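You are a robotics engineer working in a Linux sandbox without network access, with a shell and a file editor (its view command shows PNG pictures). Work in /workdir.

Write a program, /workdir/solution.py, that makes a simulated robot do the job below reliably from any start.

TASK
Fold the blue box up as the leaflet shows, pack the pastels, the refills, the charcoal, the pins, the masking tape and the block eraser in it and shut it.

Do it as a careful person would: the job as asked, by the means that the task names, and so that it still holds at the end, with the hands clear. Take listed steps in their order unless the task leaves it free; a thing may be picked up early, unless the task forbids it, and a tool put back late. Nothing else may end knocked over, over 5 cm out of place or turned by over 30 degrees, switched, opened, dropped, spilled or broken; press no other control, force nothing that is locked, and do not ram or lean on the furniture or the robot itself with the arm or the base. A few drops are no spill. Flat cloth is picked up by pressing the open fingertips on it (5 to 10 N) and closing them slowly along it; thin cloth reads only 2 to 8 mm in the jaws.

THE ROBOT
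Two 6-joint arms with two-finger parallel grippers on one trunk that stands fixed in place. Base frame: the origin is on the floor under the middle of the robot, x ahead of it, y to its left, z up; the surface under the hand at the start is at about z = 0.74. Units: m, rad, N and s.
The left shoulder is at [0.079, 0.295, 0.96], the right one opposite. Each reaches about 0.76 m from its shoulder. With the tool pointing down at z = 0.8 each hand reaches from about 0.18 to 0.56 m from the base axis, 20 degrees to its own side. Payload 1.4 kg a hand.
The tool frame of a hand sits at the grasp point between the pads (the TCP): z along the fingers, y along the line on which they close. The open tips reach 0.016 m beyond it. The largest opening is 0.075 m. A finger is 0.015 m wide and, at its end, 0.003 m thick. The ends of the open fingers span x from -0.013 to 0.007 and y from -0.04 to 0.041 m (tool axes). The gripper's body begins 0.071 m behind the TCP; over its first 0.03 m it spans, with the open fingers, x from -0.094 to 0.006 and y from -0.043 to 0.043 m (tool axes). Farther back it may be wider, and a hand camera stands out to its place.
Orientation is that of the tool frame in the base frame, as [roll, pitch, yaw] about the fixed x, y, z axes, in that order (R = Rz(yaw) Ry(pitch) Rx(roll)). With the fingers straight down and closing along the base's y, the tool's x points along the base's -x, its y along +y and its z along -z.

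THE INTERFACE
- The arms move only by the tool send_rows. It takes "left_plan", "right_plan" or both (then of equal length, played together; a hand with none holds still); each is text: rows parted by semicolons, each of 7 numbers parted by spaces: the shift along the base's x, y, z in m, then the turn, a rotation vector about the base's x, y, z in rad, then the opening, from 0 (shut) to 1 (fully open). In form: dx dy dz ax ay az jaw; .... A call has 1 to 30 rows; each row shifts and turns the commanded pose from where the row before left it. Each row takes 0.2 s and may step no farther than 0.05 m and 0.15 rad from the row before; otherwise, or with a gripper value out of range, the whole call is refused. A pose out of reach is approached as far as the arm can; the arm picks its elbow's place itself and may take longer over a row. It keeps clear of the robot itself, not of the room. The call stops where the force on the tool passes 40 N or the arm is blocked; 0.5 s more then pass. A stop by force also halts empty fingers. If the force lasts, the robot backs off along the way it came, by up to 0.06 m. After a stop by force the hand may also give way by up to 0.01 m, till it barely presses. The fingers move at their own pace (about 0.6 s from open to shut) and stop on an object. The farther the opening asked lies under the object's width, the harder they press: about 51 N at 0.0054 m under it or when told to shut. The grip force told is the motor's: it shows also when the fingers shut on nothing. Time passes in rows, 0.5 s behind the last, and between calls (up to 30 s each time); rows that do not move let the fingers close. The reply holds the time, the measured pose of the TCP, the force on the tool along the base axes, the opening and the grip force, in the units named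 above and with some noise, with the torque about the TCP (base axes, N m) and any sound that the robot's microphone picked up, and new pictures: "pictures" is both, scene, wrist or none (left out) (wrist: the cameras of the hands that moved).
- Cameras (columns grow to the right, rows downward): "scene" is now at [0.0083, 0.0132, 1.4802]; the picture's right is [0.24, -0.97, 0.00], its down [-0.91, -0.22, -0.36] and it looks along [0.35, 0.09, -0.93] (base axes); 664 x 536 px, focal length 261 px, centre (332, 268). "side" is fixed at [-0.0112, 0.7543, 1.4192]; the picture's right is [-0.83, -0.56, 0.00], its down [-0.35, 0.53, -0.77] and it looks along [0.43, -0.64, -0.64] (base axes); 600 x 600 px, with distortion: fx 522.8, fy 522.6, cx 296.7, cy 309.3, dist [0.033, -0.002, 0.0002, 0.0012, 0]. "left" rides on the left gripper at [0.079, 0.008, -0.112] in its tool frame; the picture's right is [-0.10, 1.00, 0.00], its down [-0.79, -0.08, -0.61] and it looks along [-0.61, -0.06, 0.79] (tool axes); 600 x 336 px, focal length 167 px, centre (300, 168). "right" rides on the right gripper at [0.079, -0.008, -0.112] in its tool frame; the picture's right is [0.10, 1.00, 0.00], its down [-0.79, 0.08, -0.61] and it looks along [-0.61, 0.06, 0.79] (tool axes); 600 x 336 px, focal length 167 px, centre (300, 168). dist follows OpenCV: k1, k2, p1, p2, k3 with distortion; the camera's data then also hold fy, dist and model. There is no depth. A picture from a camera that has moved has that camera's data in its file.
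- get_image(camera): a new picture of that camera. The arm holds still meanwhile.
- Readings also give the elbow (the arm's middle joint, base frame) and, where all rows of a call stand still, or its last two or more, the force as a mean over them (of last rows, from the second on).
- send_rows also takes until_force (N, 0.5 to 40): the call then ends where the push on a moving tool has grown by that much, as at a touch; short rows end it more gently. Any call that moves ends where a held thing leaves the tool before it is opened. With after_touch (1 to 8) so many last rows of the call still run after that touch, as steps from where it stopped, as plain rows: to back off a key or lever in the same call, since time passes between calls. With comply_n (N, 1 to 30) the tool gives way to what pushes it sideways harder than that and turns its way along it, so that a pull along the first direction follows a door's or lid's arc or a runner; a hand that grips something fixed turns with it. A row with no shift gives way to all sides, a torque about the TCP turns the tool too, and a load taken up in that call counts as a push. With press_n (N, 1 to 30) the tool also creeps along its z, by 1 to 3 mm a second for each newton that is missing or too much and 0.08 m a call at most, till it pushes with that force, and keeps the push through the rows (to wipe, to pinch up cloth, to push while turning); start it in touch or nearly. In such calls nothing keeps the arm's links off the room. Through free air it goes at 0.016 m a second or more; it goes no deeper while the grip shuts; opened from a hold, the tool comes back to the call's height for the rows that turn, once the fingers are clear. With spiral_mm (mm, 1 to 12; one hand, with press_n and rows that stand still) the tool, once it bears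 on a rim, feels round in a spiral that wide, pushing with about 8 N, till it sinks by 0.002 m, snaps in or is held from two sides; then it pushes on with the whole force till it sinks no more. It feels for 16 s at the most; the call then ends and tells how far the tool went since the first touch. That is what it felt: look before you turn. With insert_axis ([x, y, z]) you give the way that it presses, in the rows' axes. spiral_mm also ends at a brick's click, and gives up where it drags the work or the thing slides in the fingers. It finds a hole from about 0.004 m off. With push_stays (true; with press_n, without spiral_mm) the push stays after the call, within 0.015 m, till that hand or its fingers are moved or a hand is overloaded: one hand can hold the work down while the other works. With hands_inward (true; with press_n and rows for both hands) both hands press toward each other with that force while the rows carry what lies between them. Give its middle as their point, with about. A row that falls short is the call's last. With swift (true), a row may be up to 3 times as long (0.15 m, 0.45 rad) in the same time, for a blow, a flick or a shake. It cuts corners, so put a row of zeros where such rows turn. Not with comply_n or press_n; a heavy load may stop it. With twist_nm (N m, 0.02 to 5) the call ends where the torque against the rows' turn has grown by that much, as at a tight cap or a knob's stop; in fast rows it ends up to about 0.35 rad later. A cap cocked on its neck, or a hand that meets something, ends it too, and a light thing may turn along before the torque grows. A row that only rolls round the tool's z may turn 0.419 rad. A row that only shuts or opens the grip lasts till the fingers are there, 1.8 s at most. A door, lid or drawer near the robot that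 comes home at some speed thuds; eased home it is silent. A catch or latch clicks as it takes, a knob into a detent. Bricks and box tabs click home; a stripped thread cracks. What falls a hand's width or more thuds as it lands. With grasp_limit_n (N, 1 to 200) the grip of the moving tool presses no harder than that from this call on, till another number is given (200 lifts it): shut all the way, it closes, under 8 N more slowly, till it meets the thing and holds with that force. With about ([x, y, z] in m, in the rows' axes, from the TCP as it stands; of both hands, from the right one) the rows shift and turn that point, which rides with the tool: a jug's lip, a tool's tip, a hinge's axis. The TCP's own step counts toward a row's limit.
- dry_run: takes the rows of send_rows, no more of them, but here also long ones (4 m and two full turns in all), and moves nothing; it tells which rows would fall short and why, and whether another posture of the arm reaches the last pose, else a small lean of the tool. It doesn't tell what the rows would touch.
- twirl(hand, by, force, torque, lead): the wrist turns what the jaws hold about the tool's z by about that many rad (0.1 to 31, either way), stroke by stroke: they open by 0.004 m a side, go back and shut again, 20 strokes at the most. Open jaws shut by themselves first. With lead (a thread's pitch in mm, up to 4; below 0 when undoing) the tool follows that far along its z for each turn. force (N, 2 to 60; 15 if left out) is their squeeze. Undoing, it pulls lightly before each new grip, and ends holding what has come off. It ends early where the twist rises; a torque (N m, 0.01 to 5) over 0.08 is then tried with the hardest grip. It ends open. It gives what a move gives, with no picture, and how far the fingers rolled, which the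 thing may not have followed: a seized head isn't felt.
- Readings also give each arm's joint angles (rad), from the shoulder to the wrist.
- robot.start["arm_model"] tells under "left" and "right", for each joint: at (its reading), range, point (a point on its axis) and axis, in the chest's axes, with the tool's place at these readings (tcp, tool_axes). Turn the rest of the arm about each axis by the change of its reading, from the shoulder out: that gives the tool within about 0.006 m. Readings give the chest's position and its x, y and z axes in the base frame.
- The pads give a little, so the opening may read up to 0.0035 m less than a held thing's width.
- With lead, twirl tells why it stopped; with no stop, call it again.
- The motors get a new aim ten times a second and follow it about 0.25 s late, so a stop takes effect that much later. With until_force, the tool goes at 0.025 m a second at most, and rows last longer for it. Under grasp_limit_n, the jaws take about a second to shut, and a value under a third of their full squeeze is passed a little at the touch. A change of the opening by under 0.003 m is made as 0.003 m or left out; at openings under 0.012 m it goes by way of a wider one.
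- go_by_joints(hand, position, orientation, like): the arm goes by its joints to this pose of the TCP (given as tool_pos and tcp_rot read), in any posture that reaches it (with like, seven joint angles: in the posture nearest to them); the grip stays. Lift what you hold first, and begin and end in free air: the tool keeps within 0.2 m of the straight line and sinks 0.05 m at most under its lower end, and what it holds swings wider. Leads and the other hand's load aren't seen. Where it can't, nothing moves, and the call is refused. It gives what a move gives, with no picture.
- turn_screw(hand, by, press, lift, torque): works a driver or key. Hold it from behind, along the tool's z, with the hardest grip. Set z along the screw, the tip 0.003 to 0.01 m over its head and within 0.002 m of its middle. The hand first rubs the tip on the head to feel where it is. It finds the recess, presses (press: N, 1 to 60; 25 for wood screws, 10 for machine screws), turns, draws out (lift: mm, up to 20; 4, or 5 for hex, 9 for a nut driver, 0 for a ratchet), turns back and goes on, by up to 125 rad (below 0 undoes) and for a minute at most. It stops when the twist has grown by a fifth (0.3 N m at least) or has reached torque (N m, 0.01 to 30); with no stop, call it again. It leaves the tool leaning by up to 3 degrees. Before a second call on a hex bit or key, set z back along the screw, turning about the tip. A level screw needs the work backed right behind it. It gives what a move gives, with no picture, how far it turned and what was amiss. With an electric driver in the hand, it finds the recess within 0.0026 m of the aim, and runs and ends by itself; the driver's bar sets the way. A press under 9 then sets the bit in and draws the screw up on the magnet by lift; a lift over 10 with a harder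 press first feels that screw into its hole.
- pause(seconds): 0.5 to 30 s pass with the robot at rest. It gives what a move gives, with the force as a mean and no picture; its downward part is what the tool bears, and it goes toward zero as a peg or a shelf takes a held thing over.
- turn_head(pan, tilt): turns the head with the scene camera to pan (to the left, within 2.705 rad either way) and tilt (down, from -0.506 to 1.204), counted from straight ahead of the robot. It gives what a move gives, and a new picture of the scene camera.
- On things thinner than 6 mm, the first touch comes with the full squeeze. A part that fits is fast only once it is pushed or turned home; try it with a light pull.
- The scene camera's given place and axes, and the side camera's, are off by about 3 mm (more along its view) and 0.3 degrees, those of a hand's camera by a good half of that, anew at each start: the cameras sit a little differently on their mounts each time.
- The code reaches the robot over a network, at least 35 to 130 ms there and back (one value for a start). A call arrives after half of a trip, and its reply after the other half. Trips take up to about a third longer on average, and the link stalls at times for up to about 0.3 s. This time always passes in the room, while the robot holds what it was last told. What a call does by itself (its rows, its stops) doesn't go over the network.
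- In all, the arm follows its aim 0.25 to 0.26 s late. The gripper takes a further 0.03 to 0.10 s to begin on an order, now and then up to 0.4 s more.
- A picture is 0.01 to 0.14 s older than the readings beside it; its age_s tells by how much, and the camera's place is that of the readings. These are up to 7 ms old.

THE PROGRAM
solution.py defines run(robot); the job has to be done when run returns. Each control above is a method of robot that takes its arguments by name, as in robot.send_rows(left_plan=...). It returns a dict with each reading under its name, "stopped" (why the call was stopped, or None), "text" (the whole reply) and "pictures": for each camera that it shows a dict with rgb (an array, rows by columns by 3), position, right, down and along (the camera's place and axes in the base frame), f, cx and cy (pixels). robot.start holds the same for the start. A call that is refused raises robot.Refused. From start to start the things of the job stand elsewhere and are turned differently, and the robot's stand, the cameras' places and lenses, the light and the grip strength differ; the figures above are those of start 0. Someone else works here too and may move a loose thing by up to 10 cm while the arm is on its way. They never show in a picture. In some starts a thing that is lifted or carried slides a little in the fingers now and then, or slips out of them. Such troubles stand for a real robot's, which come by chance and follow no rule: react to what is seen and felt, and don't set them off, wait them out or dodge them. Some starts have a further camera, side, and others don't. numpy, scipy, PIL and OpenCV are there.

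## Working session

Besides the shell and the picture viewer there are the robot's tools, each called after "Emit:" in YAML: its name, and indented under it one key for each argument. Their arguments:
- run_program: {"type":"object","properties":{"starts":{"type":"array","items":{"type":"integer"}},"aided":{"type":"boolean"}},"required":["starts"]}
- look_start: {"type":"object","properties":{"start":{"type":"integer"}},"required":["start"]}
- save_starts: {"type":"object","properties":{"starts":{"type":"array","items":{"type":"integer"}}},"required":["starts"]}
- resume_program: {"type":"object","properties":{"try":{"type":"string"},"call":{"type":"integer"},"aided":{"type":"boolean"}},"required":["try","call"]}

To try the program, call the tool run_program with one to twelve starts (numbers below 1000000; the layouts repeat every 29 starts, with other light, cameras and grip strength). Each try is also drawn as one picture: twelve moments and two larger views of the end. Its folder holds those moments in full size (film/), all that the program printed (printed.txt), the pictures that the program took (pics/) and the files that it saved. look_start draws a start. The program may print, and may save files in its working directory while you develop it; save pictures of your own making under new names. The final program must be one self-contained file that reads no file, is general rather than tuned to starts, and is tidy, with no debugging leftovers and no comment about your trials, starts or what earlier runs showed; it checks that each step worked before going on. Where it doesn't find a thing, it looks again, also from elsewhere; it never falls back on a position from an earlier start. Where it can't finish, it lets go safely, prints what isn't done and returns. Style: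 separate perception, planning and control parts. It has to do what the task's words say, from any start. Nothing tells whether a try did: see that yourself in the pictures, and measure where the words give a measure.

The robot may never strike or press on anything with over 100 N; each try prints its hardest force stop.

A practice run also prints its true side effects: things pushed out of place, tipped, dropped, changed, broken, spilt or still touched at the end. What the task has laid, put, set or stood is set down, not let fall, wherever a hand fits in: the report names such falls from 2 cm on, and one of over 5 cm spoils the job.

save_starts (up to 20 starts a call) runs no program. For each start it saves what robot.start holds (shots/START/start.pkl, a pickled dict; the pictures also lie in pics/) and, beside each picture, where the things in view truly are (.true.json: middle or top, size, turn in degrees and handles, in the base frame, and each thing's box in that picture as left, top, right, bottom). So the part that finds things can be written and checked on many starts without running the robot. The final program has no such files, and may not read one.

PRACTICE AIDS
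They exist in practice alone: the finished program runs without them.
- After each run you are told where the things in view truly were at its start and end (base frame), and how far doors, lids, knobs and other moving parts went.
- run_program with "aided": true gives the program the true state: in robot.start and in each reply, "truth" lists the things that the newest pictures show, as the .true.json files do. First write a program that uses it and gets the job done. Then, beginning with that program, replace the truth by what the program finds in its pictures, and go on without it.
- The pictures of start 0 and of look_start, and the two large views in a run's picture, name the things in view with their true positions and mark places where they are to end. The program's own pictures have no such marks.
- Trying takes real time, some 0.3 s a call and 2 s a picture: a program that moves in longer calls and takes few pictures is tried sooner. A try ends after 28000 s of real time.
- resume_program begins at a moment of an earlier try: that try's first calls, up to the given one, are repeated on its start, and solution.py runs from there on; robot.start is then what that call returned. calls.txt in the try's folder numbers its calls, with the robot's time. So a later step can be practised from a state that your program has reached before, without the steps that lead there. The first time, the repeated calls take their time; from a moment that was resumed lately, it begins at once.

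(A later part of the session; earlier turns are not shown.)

Emit:
resume_program:
  try: "075_start12"
  call: 506
  aided: true

```text
start 12: the program ran to its end; ended at 1421 s after 163 calls; force stops 0; side effects: none; picture: runs/080_start12/film.png
truly, at the start (base frame, m): blue box middle [0.494, -0.007, 0.741], turned 9.0 degrees; pastels middle [0.398, 0.354, 0.753], turned -83.0 degrees; blue box inside top [0.493, -0.005, 0.743], turned 9.0 degrees; refills middle [0.422, -0.255, 0.753], turned -165.0 degrees; charcoal middle [0.483, 0.359, 0.753], turned -93.0 degrees; pins middle [0.439, -0.338, 0.753], turned -175.0 degrees; masking tape middle [0.568, 0.364, 0.754], turned -84.0 degrees; block eraser middle [0.456, -0.421, 0.753], turned -166.0 degrees; blue box left lid wing middle [0.354, 0.166, 0.741], turned to 0.0 degrees (shut 90.0, open 0.0); blue box left back ear middle [0.36, 0.07, 0.741], turned to 0.0 degrees (shut 90.0, open 0.0); blue box left front ear middle [0.391, -0.125, 0.741], turned to -0.0 degrees (shut 90.0, open 0.0); blue box left side middle [0.375, -0.026, 0.741], turned to 0.0 degrees (shut 90.0, open 0.0); blue box lid middle [0.463, 0.181, 0.741], turned to 0.0 degrees (shut 90.0, open 0.0); blue box lid flap middle [0.449, 0.268, 0.741], turned to 0.0 degrees (shut 90.0, open 0.0); blue box back wall middle [0.478, 0.089, 0.741], turned to -0.0 degrees (shut 90.0, open 0.0); blue box front wall middle [0.509, -0.104, 0.741], turned to -0.0 degrees (shut 90.0, open 0.0)
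truly, at the end (base frame, m): blue box middle [0.391, -0.103, 0.741], turned 2.0 degrees; pastels middle [0.399, 0.357, 0.753], turned -83.0 degrees; blue box inside top [0.391, -0.102, 0.743], turned 2.0 degrees; refills middle [0.424, -0.256, 0.753], turned -165.0 degrees; charcoal middle [0.484, 0.361, 0.753], turned -93.0 degrees; pins middle [0.44, -0.339, 0.753], turned -175.0 degrees; masking tape middle [0.569, 0.365, 0.754], turned -84.0 degrees; block eraser middle [0.456, -0.423, 0.753], turned -166.0 degrees; cork pad middle [0.44, -0.339, 0.742], turned -169.0 degrees; felt pad middle [0.484, 0.361, 0.742], turned -87.0 degrees; blue box wall top middle [0.394, -0.174, 0.789], turned to 77.0 degrees (shut 90.0, open 0.0); blue box front wall middle [0.394, -0.178, 0.765], turned to 89.6 degrees (shut 90.0, open 0.0); blue box inner wall middle [0.393, -0.17, 0.767], turned to 101.9 degrees (shut 90.0, open 0.0); blue box lid flap middle [0.393, -0.166, 0.767], turned to 86.3 degrees (shut 90.0, open 0.0); blue box left side middle [0.294, -0.107, 0.765], turned to 89.4 degrees (shut 90.0, open 0.0); blue box left lid wing middle [0.298, -0.102, 0.77], turned to 87.7 degrees (shut 90.0, open 0.0)
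truly, parts that move: blue box left lid wing turns from 90 (shut) to 0 (open) degrees: 0 at the start, 0 to 87.7 on the way, 87.7 at the end; blue box left back ear turns from 90 (shut) to 0 (open) degrees: 0 at the start, 0 to 156.8 on the way, 89.4 at the end; blue box left front ear turns from 90 (shut) to 0 (open) degrees: -0 at the start, -0 to 89.9 on the way, 89.6 at the end; blue box left side turns from 90 (shut) to 0 (open) degrees: 0 at the start, 0 to 89.4 on the way, 89.4 at the end; blue box lid turns from 90 (shut) to 0 (open) degrees: 0 at the start, -0.5 to 93.4 on the way, 93.4 at the end; blue box lid flap turns from 90 (shut) to 0 (open) degrees: 0 at the start, 0 to 128.6 on the way, 86.3 at the end; blue box back wall turns from 90 (shut) to 0 (open) degrees: -0 at the start, -0.8 to 90.6 on the way, 87.3 at the end; blue box front wall turns from 90 (shut) to 0 (open) degrees: -0 at the start, -0 to 90.5 on the way, 89.6 at the end
| 5@506 tu:90 | 6@536 tu:89 | 11@554 li:14,-1 li:17,-1 pu:38,0 | 12@630 cl:107/87,96 | END@668 t=1420 cpu=20
```

```bash
cd /workdir; wc -l src/*.py; cat src/a_geometry.py src/b_models.py
```

```text
   104 src/a_geometry.py
   227 src/b_models.py
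   582 src/c_perception.py
   777 src/e_planning.py
   170 src/f_control.py
   201 src/g_workcell.py
   219 src/h_skills.py
   114 src/k_job.py
  2394 total
"""Fold the blue mailer box, pack six things in it and shut it.

The file has these parts: geometry, models, perception, planning, control, skills, job.
Lengths are in mm, forces in N and angles in degrees; only joint angles and rotation
vectors are in rad.

The box frame lies under the middle of the floor panel: u runs across the blank, away
from the robot, v along it toward the lid, z up.  "Near" and "far" are as the robot sees
them.  The angle of a crease is 0 where the card lies flat.
"""
import itertools
import re
from copy import copy
from dataclasses import dataclass, replace
from typing import NamedTuple

import cv2
import numpy as np

# ======================================================================================
# Geometry
# ======================================================================================

DEG = np.pi / 180
X, Y, Z = np.eye(3)
ZERO = np.zeros(3)


def length(vectors):
    return np.sqrt(np.einsum("...i,...i", vectors, vectors))


def rotation(vector):
    return cv2.Rodrigues(np.asarray(vector, float))[0]


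def rotation_vector(matrix):
    """Of one matrix, or of a stack of them."""
    sine = (matrix[..., [2, 0, 1], [1, 2, 0]] - matrix[..., [1, 2, 0], [2, 0, 1]]) / 2
    size = np.maximum(length(sine), 1e-12)
    return sine * (np.arctan2(size, (np.trace(matrix, 0, -2, -1) - 1) / 2) / size)[..., None]


def about(axis, degrees):
    return rotation(axis * degrees * DEG)


def frame(turn=np.eye(3), origin=ZERO):
    pose = np.eye(4)
    pose[:3, :3], pose[:3, 3] = turn, origin
    return pose


def apply(pose, points):
    """A point or rows of points, moved by a pose or by each of a stack of poses."""
    points = np.asarray(points, float)
    shift = pose[..., :3, 3] if points.ndim == 1 else pose[..., None, :3, 3]
    return points @ pose[..., :3, :3].swapaxes(-1, -2) + shift


def invert(pose):
    return frame(pose[:3, :3].T, -pose[:3, :3].T @ pose[:3, 3])


def difference(goal, pose):
    """The shift and the rotation vector that lead from a pose to a goal."""
    turn = goal[..., :3, :3] @ pose[..., :3, :3].swapaxes(-1, -2)
    return np.concatenate([goal[..., :3, 3] - pose[..., :3, 3], rotation_vector(turn)], -1)


def blend(first, second, share):
    return twisted(share * difference(second, first), first[:3, 3]) @ first


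def twisted(twist, pivot):
    """The motion that shifts by twist[:3] and turns by twist[3:] about a pivot."""
    turn = rotation(twist[3:])
    return frame(turn, pivot + twist[:3] - turn @ pivot)


def direction(degrees):
    return np.array([cos(degrees), sin(degrees)])


def heading(vector):
    return np.arctan2(vector[..., 1], vector[..., 0]) / DEG


def wrap(degrees, period=360):
    return (degrees + period / 2) % period - period / 2


def sin(degrees):
    return np.sin(degrees * DEG)


def cos(degrees):
    return np.cos(degrees * DEG)


def lattice(*axes):
    return np.array(list(itertools.product(*axes)), float)


# ======================================================================================
# Models: the arms and the box
# ======================================================================================

HANDS = ("left", "right")
OTHER = {"left": "right", "right": "left"}
SIDE = {"left": 1, "right": -1}
JOINTS = [0, 1, 3, 4, 5, 6]             # the six that move, of the seven that are read
TABLE = 740.0
OPEN = 75.0
DOWN = np.diag([-1.0, 1.0, -1.0])       # fingers down, hand camera toward the robot
TIP = np.array([-1.5, 0.0, 16.5])       # between the fingertips, in the tool frame
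TIP_CORNER = np.array([6.0, 0.0, 16.5])  # what touches first when the fingers lean forward


class Chain:
    """Kinematics of one arm, as its motors read; for one posture or for a stack of them."""
    base = np.eye(4)

    def __init__(self, start, hand):
        model = start["arm_model"][hand]
        chest = frame(np.array(start["chest axes"]).T, 1000 * np.array(start["chest position"]))
        self.zero = np.array(model["at"])[JOINTS]
        self.low, self.high = np.array(model["range"])[JOINTS].T
        self.points = apply(chest, 1000 * np.array(model["point"])[JOINTS])
        axes = np.array(model["axis"])[JOINTS] @ chest[:3, :3].T
        self.axes = axes / length(axes)[:, None]
        self.screws = np.zeros((6, 4, 4))
        self.screws[:, :3, :3] = np.cross(np.eye(3), self.axes[:, None])
        self.screws[:, :3, 3] = np.cross(self.points, self.axes)
        turn = rotation(rotation_vector(chest[:3, :3] @ np.array(model["tool_axes"]).T @ DOWN))
        self.tool = frame(turn @ DOWN, apply(chest, 1000 * np.array(model["tcp"])))

    def forward(self, angles):
        """The tool's pose, and a point on and the direction of each joint's axis."""
        turns = (angles - self.zero)[..., None, None]
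        links = (np.eye(4) + np.sin(turns) * self.screws
                 + (1 - np.cos(turns)) * (self.screws @ self.screws))
        links[..., 0, :, :] = self.base @ links[..., 0, :, :]
        for joint in range(1, 6):
            links[..., joint, :, :] = links[..., joint - 1, :, :] @ links[..., joint, :, :]
        points, axes = (np.einsum("...jab,jb->...ja", links[..., :3, :3], vectors)
                        for vectors in (self.points, self.axes))
        return links[..., 5, :, :] @ self.tool, points + links[..., :3, 3], axes

    def jacobian(self, angles):
        pose, points, axes = self.forward(angles)
        sweeps = np.cross(axes, pose[..., None, :3, 3] - points)
        return pose, np.concatenate([sweeps, axes], -1).swapaxes(-1, -2)

    def bearing(self, points):
        return heading(points - self.points[0])

    def solve(self, goal, angles=None, rounds=10):
        """The joint angles nearest to a pose, and by how much they miss it."""
        if angles is None:
            bearing = self.bearing(apply(goal, [-44, 0, -167]))
            angles = np.tile([0, 0.7, 1.5, 0.6, 1.57, 0], bearing.shape + (1,))
            swivel = wrap(bearing - self.bearing(self.points[3])) * DEG
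            angles[..., 0] = self.zero[0] + swivel * self.axes[0, 2]
        weights = np.array([1, 1, 1, 200, 200, 200])
        for _ in range(rounds):
            pose, jacobian = self.jacobian(angles)
            error = weights * difference(goal, pose)
            if length(error).max() < 0.02:
                break
            rows = jacobian.swapaxes(-1, -2) * weights
            step = np.linalg.solve(rows @ rows.swapaxes(-1, -2) + 20 * np.eye(6),
                                   rows @ error[..., None])[..., 0]
            step *= 0.5 / np.maximum(abs(step).max(-1, keepdims=True), 0.5)
            angles = np.clip(angles + step, self.low, self.high)
        return angles, length(error)

    def slack(self, angles):
        """The way left to a joint's stop or to the stretched elbow."""
        return np.minimum(np.minimum(angles - self.low, self.high - angles).min(-1),
                          angles[..., 2] - 0.58)


# The arm as balls.  On the hand: x, y, z and radius in the tool frame, the first four
# riding on the fingers.  On the links: shares of the joints' points, and radius.
HAND_BALLS = np.array([
    [-7, -23, -5, 13], [1, 6, 2, 6], [-4, 7, -51, 8], [-5, 15, -26, 14], [-76, 50, -66, 4],
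    [-76, -50, -66, 4], [-5, 40, -68, 10], [-6, -44, -60, 11], [-63, 4, -93, 26],
    [-40, -7, -135, 32], [80, 0, -119, 30], [29, -5, -121, 14], [-52, 5, -184, 36]], float)
LINK_BALLS = np.array([
    [0, 0, 1, 0, 0, 0, 53], [0, 0, 0, 1, 0, 0, 50], [0, 0, .33, .67, 0, 0, 39],
    [0, 0, .67, .33, 0, 0, 44], [0, 0, 0, 0, 1, 0, 47], [0, 0, 0, .5, .5, 0, 50],
    [0, .25, .75, 0, 0, 0, 55], [0, .5, .5, 0, 0, 0, 55], [0, .75, .25, 0, 0, 0, 55]])
RADII = np.r_[HAND_BALLS[:, 3], LINK_BALLS[:, 6]]
PALM = lattice(np.linspace(-94, 6, 6), np.linspace(-43, 43, 5), [-71, -101])
HAND_BODY = np.r_[PALM, lattice([30, 60, 80, 98], [-22, 0, 22], [-100, -135]),
                  lattice([-79, -44, -9], [-35, 0, 35], [-130, -165])]


def finger_points(gap, side, heights=(8, 20, 32, 44, 58, 72)):
    """Points on one finger (tool frame), at these distances from its tip."""
    return np.array([[x, side * (gap / 2 + y), TIP[2] - height] for height in heights
                     for x in (-9 - 0.45 * height, -1.5, 6) for y in (0, 3 + 0.28 * height)])


def hand_points(gap):
    return np.r_[HAND_BODY, finger_points(gap, 1), finger_points(gap, -1)]


def arm_balls(chain, angles, gap):
    pose, points, _ = chain.forward(angles)
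    spread = np.outer([1, -1, 1, -1] + [0] * 9, Y) * np.asarray(gap)[..., None, None] / 2
    return np.concatenate([apply(pose, HAND_BALLS[:, :3] + spread), LINK_BALLS[:, :6] @ points], -2)


CARD = 2.8


@dataclass(frozen=True)
class Panel:
    """A piece of the blank, in the box frame with the blank flat."""
    parent: str
    hinge: tuple        # a point on its crease
    outward: float      # heading from the crease to the opposite edge
    outline: list

    @property
    def across(self):
        return np.r_[direction(self.outward), 0]

    @property
    def axis(self):
        return np.cross(self.across, Z)

    @property
    def depth(self):
        """From the hinge point straight across to the opposite edge."""
        corners = np.array(self.outline) - self.hinge
        along, across = corners @ self.axis[:2], corners @ self.across[:2]
        return np.interp(0, *np.transpose(sorted(zip(along[across > 1], across[across > 1]))))

    @property
    def width(self):
        return np.ptp(np.array(self.outline) @ self.axis[:2])


def blank_panels():
    def mirrored(half):
        return half + [(-u, v) for u, v in half[::-1]]

    panels = {
        "floor": Panel("", (0, 0), 0, mirrored([(96.4, -74.1), (96.4, 74.1)])),
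        "front": Panel("floor", (0, -74.1), -90, mirrored([(97.8, -121.2), (97.8, -74.1)])),
        "top": Panel("front", (0, -121.2), -90, mirrored([(93.6, -127.9), (93.6, -121.2)])),
        "inner": Panel("top", (0, -127.9), -90, mirrored([
            (36, -172.6), (37.5, -175.4), (68.5, -175.4), (70, -172.6), (90.5, -172.6),
            (93.6, -127.9)])),
        "back": Panel("floor", (0, 74.1), 90, mirrored([(96.4, 74.1), (96.4, 122)])),
        "lid": Panel("back", (0, 121.2), 90, mirrored([(92.5, 121.2), (92.5, 259.2)])),
        "flap": Panel("lid", (0, 259.2), 90, mirrored([(87, 259.2), (75, 297.5)]))}
    for side, sign, outward in (("near", -1, 180), ("far", 1, 0)):
        for name, parent, hinge, way, outline in (
                (side, "floor", (96.4, 0), outward,
                 [(96.4, -71.5), (143.4, -71.5), (143.4, 71.5), (96.4, 71.5)]),
                (side + " front ear", side, (120, -70.8), -90,
                 [(99.6, -130), (131, -130), (141.5, -110.5), (141.5, -70.8), (99.6, -70.8)]),
                (side + " back ear", side, (120, 70.5), 90,
                 [(99.6, 70.5), (141.5, 70.5), (141.5, 105), (131, 125), (99.6, 125)]),
                (side + " wing", "lid", (92, 203), outward,
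                 [(92, 127), (98.5, 128), (105, 132), (112, 139), (121, 151.5), (131, 169),
                  (131, 237), (92, 252)])):
            panels[name] = Panel(parent, (sign * hinge[0], hinge[1]), way,
                                 [(sign * u, v) for u, v in outline][::sign])
    return panels


PANELS = blank_panels()
CREASES = [name for name in PANELS if name != "floor"]
SIDES = ("near", "far")
STRIP = ("front", "top", "inner")       # the three panels of the double front wall


def lineage(name):
    """The creases that carry a panel."""
    return [] if name == "floor" else [name] + lineage(PANELS[name].parent)


def panel_frames(angles):
    """For each panel the motion from the flat blank to where it is."""
    frames = {"floor": np.eye(4)}
    for name in CREASES:
        panel = PANELS[name]
        fold = np.r_[ZERO, panel.axis * angles.get(name, 0) * DEG]
        frames[name] = frames[panel.parent] @ twisted(fold, np.r_[panel.hinge, CARD / 2])
    return frames


def crease_moment(name, angle, rest):
    """The moment (N mm) that holds a crease at an angle beyond where it rests."""
    per_mm = np.interp(angle, [45, 86, 120, 160], [1.7, 1.25, 1.0, 0.9])
    return PANELS[name].width * per_mm * np.clip((angle - rest) / 25, 0, 1)


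@dataclass(frozen=True)
class Box:
    x: float
    y: float
    yaw: float
    angles: dict

    @property
    def pose(self):
        return frame(about(Z, self.yaw), (self.x, self.y, TABLE))

    def folded(self, angles):
        return replace(self, angles={**self.angles, **angles})

    def placed(self, x, y, yaw):
        return replace(self, x=x, y=y, yaw=yaw)

    def toward(self, other, share):
        return self.placed(*(a + share * (b - a) for a, b in
                             ((self.x, other.x), (self.y, other.y), (self.yaw, other.yaw))))

    def corners(self):
        """The corners of all panels, in the base frame."""
        frames = panel_frames(self.angles)
        return np.vstack([apply(self.pose @ frames[name], [(*p, 0) for p in panel.outline])
                          for name, panel in PANELS.items()])
```

```bash
cd /workdir; cat src/f_control.py src/g_workcell.py
```

```text
# ======================================================================================
# Control
# ======================================================================================

class Trouble(Exception):
    """An attempt that has to be broken off."""


class Slipped(Trouble):
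    """What the fingers held has left them."""


class Arm:
    """Turns wanted joint angles and loads into rows, allowing for friction, sag and softness."""
    PLAY = np.array([1, 4, 1, 9, 8.5, 9]) / 1000                # rad that friction holds back
    STIFFNESS = np.array([200, 350, 250, 19, 10.5, 9]) * 1000   # N mm per rad

    def __init__(self, hand, chain, reply):
        self.hand, self.chain, self.sag = hand, chain, np.zeros(6)
        self.read(reply)
        self.opening = min(self.gap, OPEN)
        self.anchor()

    def read(self, reply):
        roll, pitch, yaw = np.array(reply[self.hand + "_tcp_rot"]) / DEG
        pose = frame(about(Z, yaw) @ about(Y, pitch) @ about(X, roll),
                     1000 * np.array(reply[self.hand + "_tool_pos"]))
        self.angles = self.chain.solve(pose, np.array(reply[self.hand + "_joint angles"])[JOINTS])[0]
        self.gap = 1000 * reply[self.hand + "_finger_gap"]

    def anchor(self):
        """The commanded pose has become the measured one."""
        self.wanted = self.expected = self.aimed = self.commanded = self.angles
        self.goal, self.wrench = None, np.zeros(6)

    def learn_sag(self, trust):
        """For an arm at rest in free air.  Part of each miss is chance."""
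        self.sag = self.sag + trust * (self.expected - self.angles)
        self.expected = self.angles

    def row(self, angles, opening, wrench):
        lead = angles - self.expected
        self.aimed = np.where(abs(lead) > 3e-4,
                              angles + self.sag + self.PLAY * np.clip(lead / 0.0015, -1, 1), self.aimed)
        self.expected = np.clip(self.expected, self.aimed - self.sag - self.PLAY,
                                self.aimed - self.sag + self.PLAY)
        command = np.clip(self.aimed + self.chain.jacobian(angles)[1].T @ wrench / self.STIFFNESS,
                          self.chain.low + 0.002, self.chain.high - 0.002)
        step = difference(*self.chain.forward(np.array([command, self.commanded]))[0])
        self.wanted, self.commanded, self.opening, self.wrench = angles, command, opening, wrench
        return np.r_[step[:3] / 1000, step[3:], np.clip(opening / OPEN, 0, 1)]


class Rig:
    """Moves the hands to where they should truly be.  All waypoints are in the base frame."""

    def __init__(self, robot):
        self.robot = robot
        self.belief = Belief({hand: Chain(robot.start, hand) for hand in HANDS})
        self.arms = {hand: Arm(hand, self.belief.chains[hand], robot.start) for hand in HANDS}
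        self.clicks = 0

    def call(self, control, **arguments):
        try:
            reply = getattr(self.robot, control)(**arguments)
        except self.robot.Refused as refusal:
            raise Trouble(f"{control} was refused: {refusal}") from None
        if "left_tool_pos" in reply:
            for arm in self.arms.values():
                arm.read(reply)
        self.clicks += str(reply.get("heard", "")).count("click")
        return reply

    def postures(self):
        return {hand: (arm.angles, arm.gap) for hand, arm in self.arms.items()}

    def tool(self, hand):
        return self.belief.tool_pose(hand, self.arms[hand].angles)

    def aim(self, hand):
        arm = self.arms[hand]
        return self.belief.tool_pose(hand, arm.wanted) if arm.goal is None else arm.goal

    def here(self, hand):
        return Waypoint(self.aim(hand), self.arms[hand].opening)

    def readings_for(self, hand, pose, near=None):
        if near is None:
            near = self.belief.true_chain(hand).solve(pose)[0]
        angles, miss = self.belief.readings_for(hand, pose, near)
        if miss > 6:
            raise Trouble(f"out of the {hand} hand's reach")
        return angles

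    def move(self, paths, step=35, turn=0.11, dwell=0, sudden=False, **options):
        """Straight from waypoint to waypoint.  Sudden: the fingers get their opening at once."""
        tracks = {hand: [] for hand in paths}
        last = {hand: (self.aim(hand), self.arms[hand].opening, self.arms[hand].wrench) for hand in paths}
        for stage in zip(*paths.values()):
            count = 1
            for hand, end in zip(paths, stage):
                way = difference(end.pose, last[hand][0])
                count = max(count, int(np.ceil(max(length(way[:3]) / step, length(way[3:]) / turn,
                                                   length(end.force - last[hand][2][:3]) / 8) - 1e-6)))
            for hand, end in zip(paths, stage):
                pose, gap, wrench = last[hand]
                gap = end.gap if sudden else gap
                for share in np.arange(1, count + 1) / count:
                    near = tracks[hand][-1][0] if tracks[hand] else self.arms[hand].wanted
                    tracks[hand].append((self.readings_for(hand, blend(pose, end.pose, share), near),
                                         gap + share * (end.gap - gap), wrench + share * (end.wrench - wrench)))
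                last[hand] = (end.pose, end.gap, end.wrench)
        self._play(tracks, dwell, **options)
        for hand in paths:
            self.arms[hand].goal = last[hand][0]

    def swing(self, routes, goals):
        """From node to node of each route by the joints, through free air."""
        tracks = {}
        for hand, nodes in routes.items():
            legs = zip([self.arms[hand].wanted] + nodes, nodes)
            tracks[hand] = [(angles, goals[hand].gap, np.zeros(6)) for a, b in legs
                            for angles in np.linspace(a, b, int(abs(b - a).max() / 0.09) + 2)[1:]]
        count = max(map(len, tracks.values()))
        self._play({hand: track + track[-1:] * (count - len(track)) for hand, track in tracks.items()}, 2)
        for hand in routes:
            self.arms[hand].goal = goals[hand].pose
            self.arms[hand].learn_sag(0.6)

    def settle(self, hand):
        """Nudge a hand in free air if it is not where it should be."""
        for _ in range(2):
            self.arms[hand].learn_sag(0.5)
            if length(apply(self.tool(hand), TIP) - apply(self.aim(hand), TIP)) <= 2:
                break
            self.move({hand: [self.here(hand)]}, dwell=1)

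    def _play(self, tracks, dwell, carrying=False, **options):
        stages = list(zip(*tracks.values()))
        stages += stages[-1:] * dwell
        while stages:
            rows, owners = [], []
            for index, stage in enumerate(stages):
                steps = np.array([self.arms[hand].row(*point) for hand, point in zip(tracks, stage)])
                parts = int(max(length(steps[:, :3]).max() / 0.0495, length(steps[:, 3:6]).max() / 0.149)) + 1
                steps[:, :6] /= parts
                rows += [steps] * parts
                owners += [index] * parts
            done = self._send(list(tracks), rows, carrying, options)
            stages = stages[owners[done] + 1:] if done < len(rows) else []

    def _send(self, hands, rows, carrying, options):
        """The number of rows that ran.  Card that springs out of the fingers is no trouble."""
        for first in range(0, len(rows), 30):
            plans = {hand + "_plan": "; ".join(" ".join(f"{value:.5f}" for value in row[k])
                                               for row in rows[first:first + 30])
                     for k, hand in enumerate(hands)}
            reply = self.call("send_rows", **plans, **options)
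            stopped = reply["stopped"] or next((key for key in reply if "out of reach" in key), None)
            if stopped:
                for hand in hands:
                    self.arms[hand].anchor()
                if "left the tool" not in stopped:
                    raise Trouble(stopped)
                if carrying:
                    raise Slipped(stopped)
                row = re.search(r"row (\d+)", stopped)
                return first + int(row.group(1)) - 1 if row else first
        return len(rows)

class Lost(Trouble):
    """The box is not where it was last seen."""


class Unfinished(Exception):
    """The job cannot go on."""


class Workcell:
    """Ties looking, planning and moving together.  Its waypoints are in the box frame."""

    def __init__(self, robot):
        self.rig = Rig(robot)
        self.belief = self.rig.belief
        self.ground = None
        self.hand_cameras = {}      # in the tool frame, each with its pixels that the fingers leave free
        self.holds = {}             # the waypoint with which a hand holds the box

    @property
    def box(self):
        return self.belief.box

    @property
    def planner(self):
        return Planner(self.belief, self.ground)

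    def tool(self, hand):
        return invert(self.box.pose) @ self.rig.tool(hand)

    # ---- moving

    def go(self, hand, *waypoints, **options):
        """A hand that holds the box meanwhile leans against what the other one pushes."""
        paths = {hand: [waypoint.on(self.box) for waypoint in waypoints]}
        for holder, hold in self.holds.items():
            paths.setdefault(holder, [
                hold._replace(pose=self.rig.aim(holder), force=hold.force - waypoint.force * [0.8, 0.8, 0])
                for waypoint in paths[hand]])
        self.rig.move(paths, **options)

    def go_both(self, pairs, **options):
        self.rig.move({hand: [waypoint.on(self.box) for waypoint in path]
                       for hand, path in zip(HANDS, zip(*pairs))}, **options)

    def place(self, hand, *waypoints):
        """Go through free air and come to rest right on the last waypoint."""
        self.go(hand, *waypoints, dwell=1)
        self.rig.settle(hand)

    def touch(self, hand, waypoint):
        """Feel for the surface under a waypoint, which tells how high the fingertips truly are."""
        arm, height = self.rig.arms[hand], TABLE + apply(waypoint.pose, waypoint.at)[2]
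        for _ in range(3):
            self.go(hand, waypoint.shifted(z=-5), step=5, dwell=1)
            short = apply(self.rig.tool(hand), waypoint.at)[2] - (height - 5)
            self.belief.absorb_touch(hand, arm.angles, waypoint.at, height - 0.25 * max(short, 0))
            arm.goal = None
            if short > 2:
                break

    def shut(self, hand, waypoint, force):
        """The gap at which the fingers come to rest."""
        arm = self.rig.arms[hand]
        self.go(hand, waypoint, sudden=True, dwell=4, grasp_limit_n=force)
        before = np.inf
        while 12 < arm.gap < before - 0.7:
            before = arm.gap
            self.go(hand, waypoint, dwell=1)
        return arm.gap

    def release(self, hand, waypoint, *onward):
        least = min(self.rig.arms[hand].gap + 7, OPEN)
        self.go(hand, *(w.opened(max(w.gap, least)) for w in (waypoint,) * 3 + onward),
                sudden=True, grasp_limit_n=200)

    def travel(self, goals):
        """To these waypoints, given in the base frame, by the joints."""
        self.rig.swing({hand: self.planner.route(hand, self.rig.postures(),
                                                 self.rig.readings_for(hand, goal.pose), goal.gap)
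                        for hand, goal in goals.items()}, goals)

    def park(self, *hands):
        for hand in hands:
            if length(difference(self.rig.tool(hand), PARKED[hand].pose)[:3]) > 40:
                self.travel({hand: PARKED[hand]})

    def approach(self, hand, waypoint):
        """Bring a hand near its work and see from there how the box lies."""
        if OTHER[hand] not in self.holds:
            self.park(OTHER[hand])
        self.travel({hand: waypoint.on(self.box)})
        self.look(hand)

    def hold(self, hand, waypoint):
        self.go(hand, waypoint, step=4)
        self.holds[hand] = waypoint.on(self.box)

    def hold_down(self, hand, waypoint):
        self.approach(hand, waypoint.shifted(z=HOVER))
        self.place(hand, waypoint.shifted(z=7))
        self.touch(hand, waypoint)
        self.hold(hand, waypoint)

    def unhold(self):
        for hand in list(self.holds):
            self.park(OTHER[hand])
            del self.holds[hand]
            here = self.rig.here(hand)
            here = here.opened(here.gap or 35)
            self.rig.move({hand: [here] * 3 + [here.shifted(z=8), here.shifted(z=HOVER - 7)]},
                          sudden=True, grasp_limit_n=200)

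    def let_go(self):
        """Loosen the fingers and draw the hands out, wherever they are."""
        holders, self.holds = self.holds, {}
        for hand in sorted(HANDS, key=lambda hand: hand in holders):
            for _ in range(3):
                here = self.rig.here(hand).opened(min(self.rig.arms[hand].gap + 18, OPEN))
                if here.pose[2, 3] > TABLE + 220:
                    break
                out = here.shifted(*(-40 * here.pose[:3, 2]))
                try:
                    self.rig.move({hand: [here] * 3 + [out, out.shifted(z=40)]},
                                  step=20, sudden=True, grasp_limit_n=200)
                    self.park(hand)
                    break
                except Trouble:
                    continue

    # ---- looking

    def view(self, name):
        picture = self.rig.call("get_image", camera=name)["pictures"][name]
        return View(name, picture, self.belief, self.rig.postures())

    def observe(self, views, **options):
        fit = observe_box(self.belief, views, **options)
        for arm in self.rig.arms.values():
            arm.goal = None
        return fit

    def look(self, hand, spread=3, **options):
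        views = [self.view(hand)]
        self.belief.loosen(spread)
        if self.observe(views, **options).refuted:
            self.belief.loosen(12)
            if self.observe(views, reaches=(28, 16, 8, 3)).refuted:
                raise Lost("the box is not where it was")

    def find_box(self, swing=30, ranges=None):
        """Search the whole table with the head camera."""
        self.park(*HANDS)
        for pan in (0, 0.3, -0.3):
            self.rig.call("turn_head", pan=pan, tilt=1.1)
            view = self.view("scene")
            place = locate_box(view, self.box, self.box.yaw + np.arange(-swing, swing + 1, 3))
            if place:
                self.belief.expect_place(place, 8)
                self.observe([view], ranges=ranges)
                return view
        raise Unfinished("the box is nowhere to be seen")

    def measure(self, ranges):
        """Find the angles of some creases, and the place of the box, with the hands off it."""
        for search in (False, True):
            if search:
                self.find_box(ranges=ranges)
            views = []
            for _, hand, waypoint in self.planner.lookouts(ranges, self.hand_cameras):
                self.park(OTHER[hand])
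                self.travel({hand: waypoint})
                views.append(self.view(hand))
                self.belief.loosen(5)
                fit = self.observe(views, ranges=ranges)
                if fit.support() > 0.7 and all(fit.support(name) > 0.5 for name in ranges):
                    return
            if views and fit.support() > 0.6:
                return

    def get_ready(self):
        """Find the blank and the free table, and learn how the hands lie off their readings."""
        self.rig.swing({hand: [self.rig.readings_for(hand, PARKED[hand].pose)] for hand in HANDS}, PARKED)
        self.belief.expect_place((450, -50, 0), 100)
        self.ground = survey_ground(self.find_box(swing=75), self.box)
        for number, (u, v, height, tilt, turn) in enumerate(
                [(-20, 132, 120, 15, 0), (-60, 108, 80, 30, 40), (10, 144, 70, 20, -35)]):
            goals = {}
            for hand in HANDS:
                point = apply(self.box.pose, [u, 40 + v * SIDE[hand], height])
                aimed = hand_at(point, self.belief.chains[hand].bearing(point), tilt).pose
                spun = twisted(np.r_[ZERO, aimed[:3, 2] * turn * SIDE[hand] * DEG], point) @ aimed
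                goals[hand] = Waypoint(spun, OPEN)
            self.rig.swing({hand: [self.rig.readings_for(hand, goals[hand].pose)] for hand in HANDS}, goals)
            views = [self.view(hand) for hand in HANDS]
            for view in views:
                angles = self.rig.arms[view.name].angles
                observe_fingers(self.belief, view, angles)
                mount = invert(self.belief.chains[view.name].forward(angles)[0]) @ view.told.pose
                self.hand_cameras.setdefault(view.name, (replace(view.told, pose=mount), view.free))
            self.observe(views, reaches=(8, 4) if number else (25, 15, 8, 4))
```

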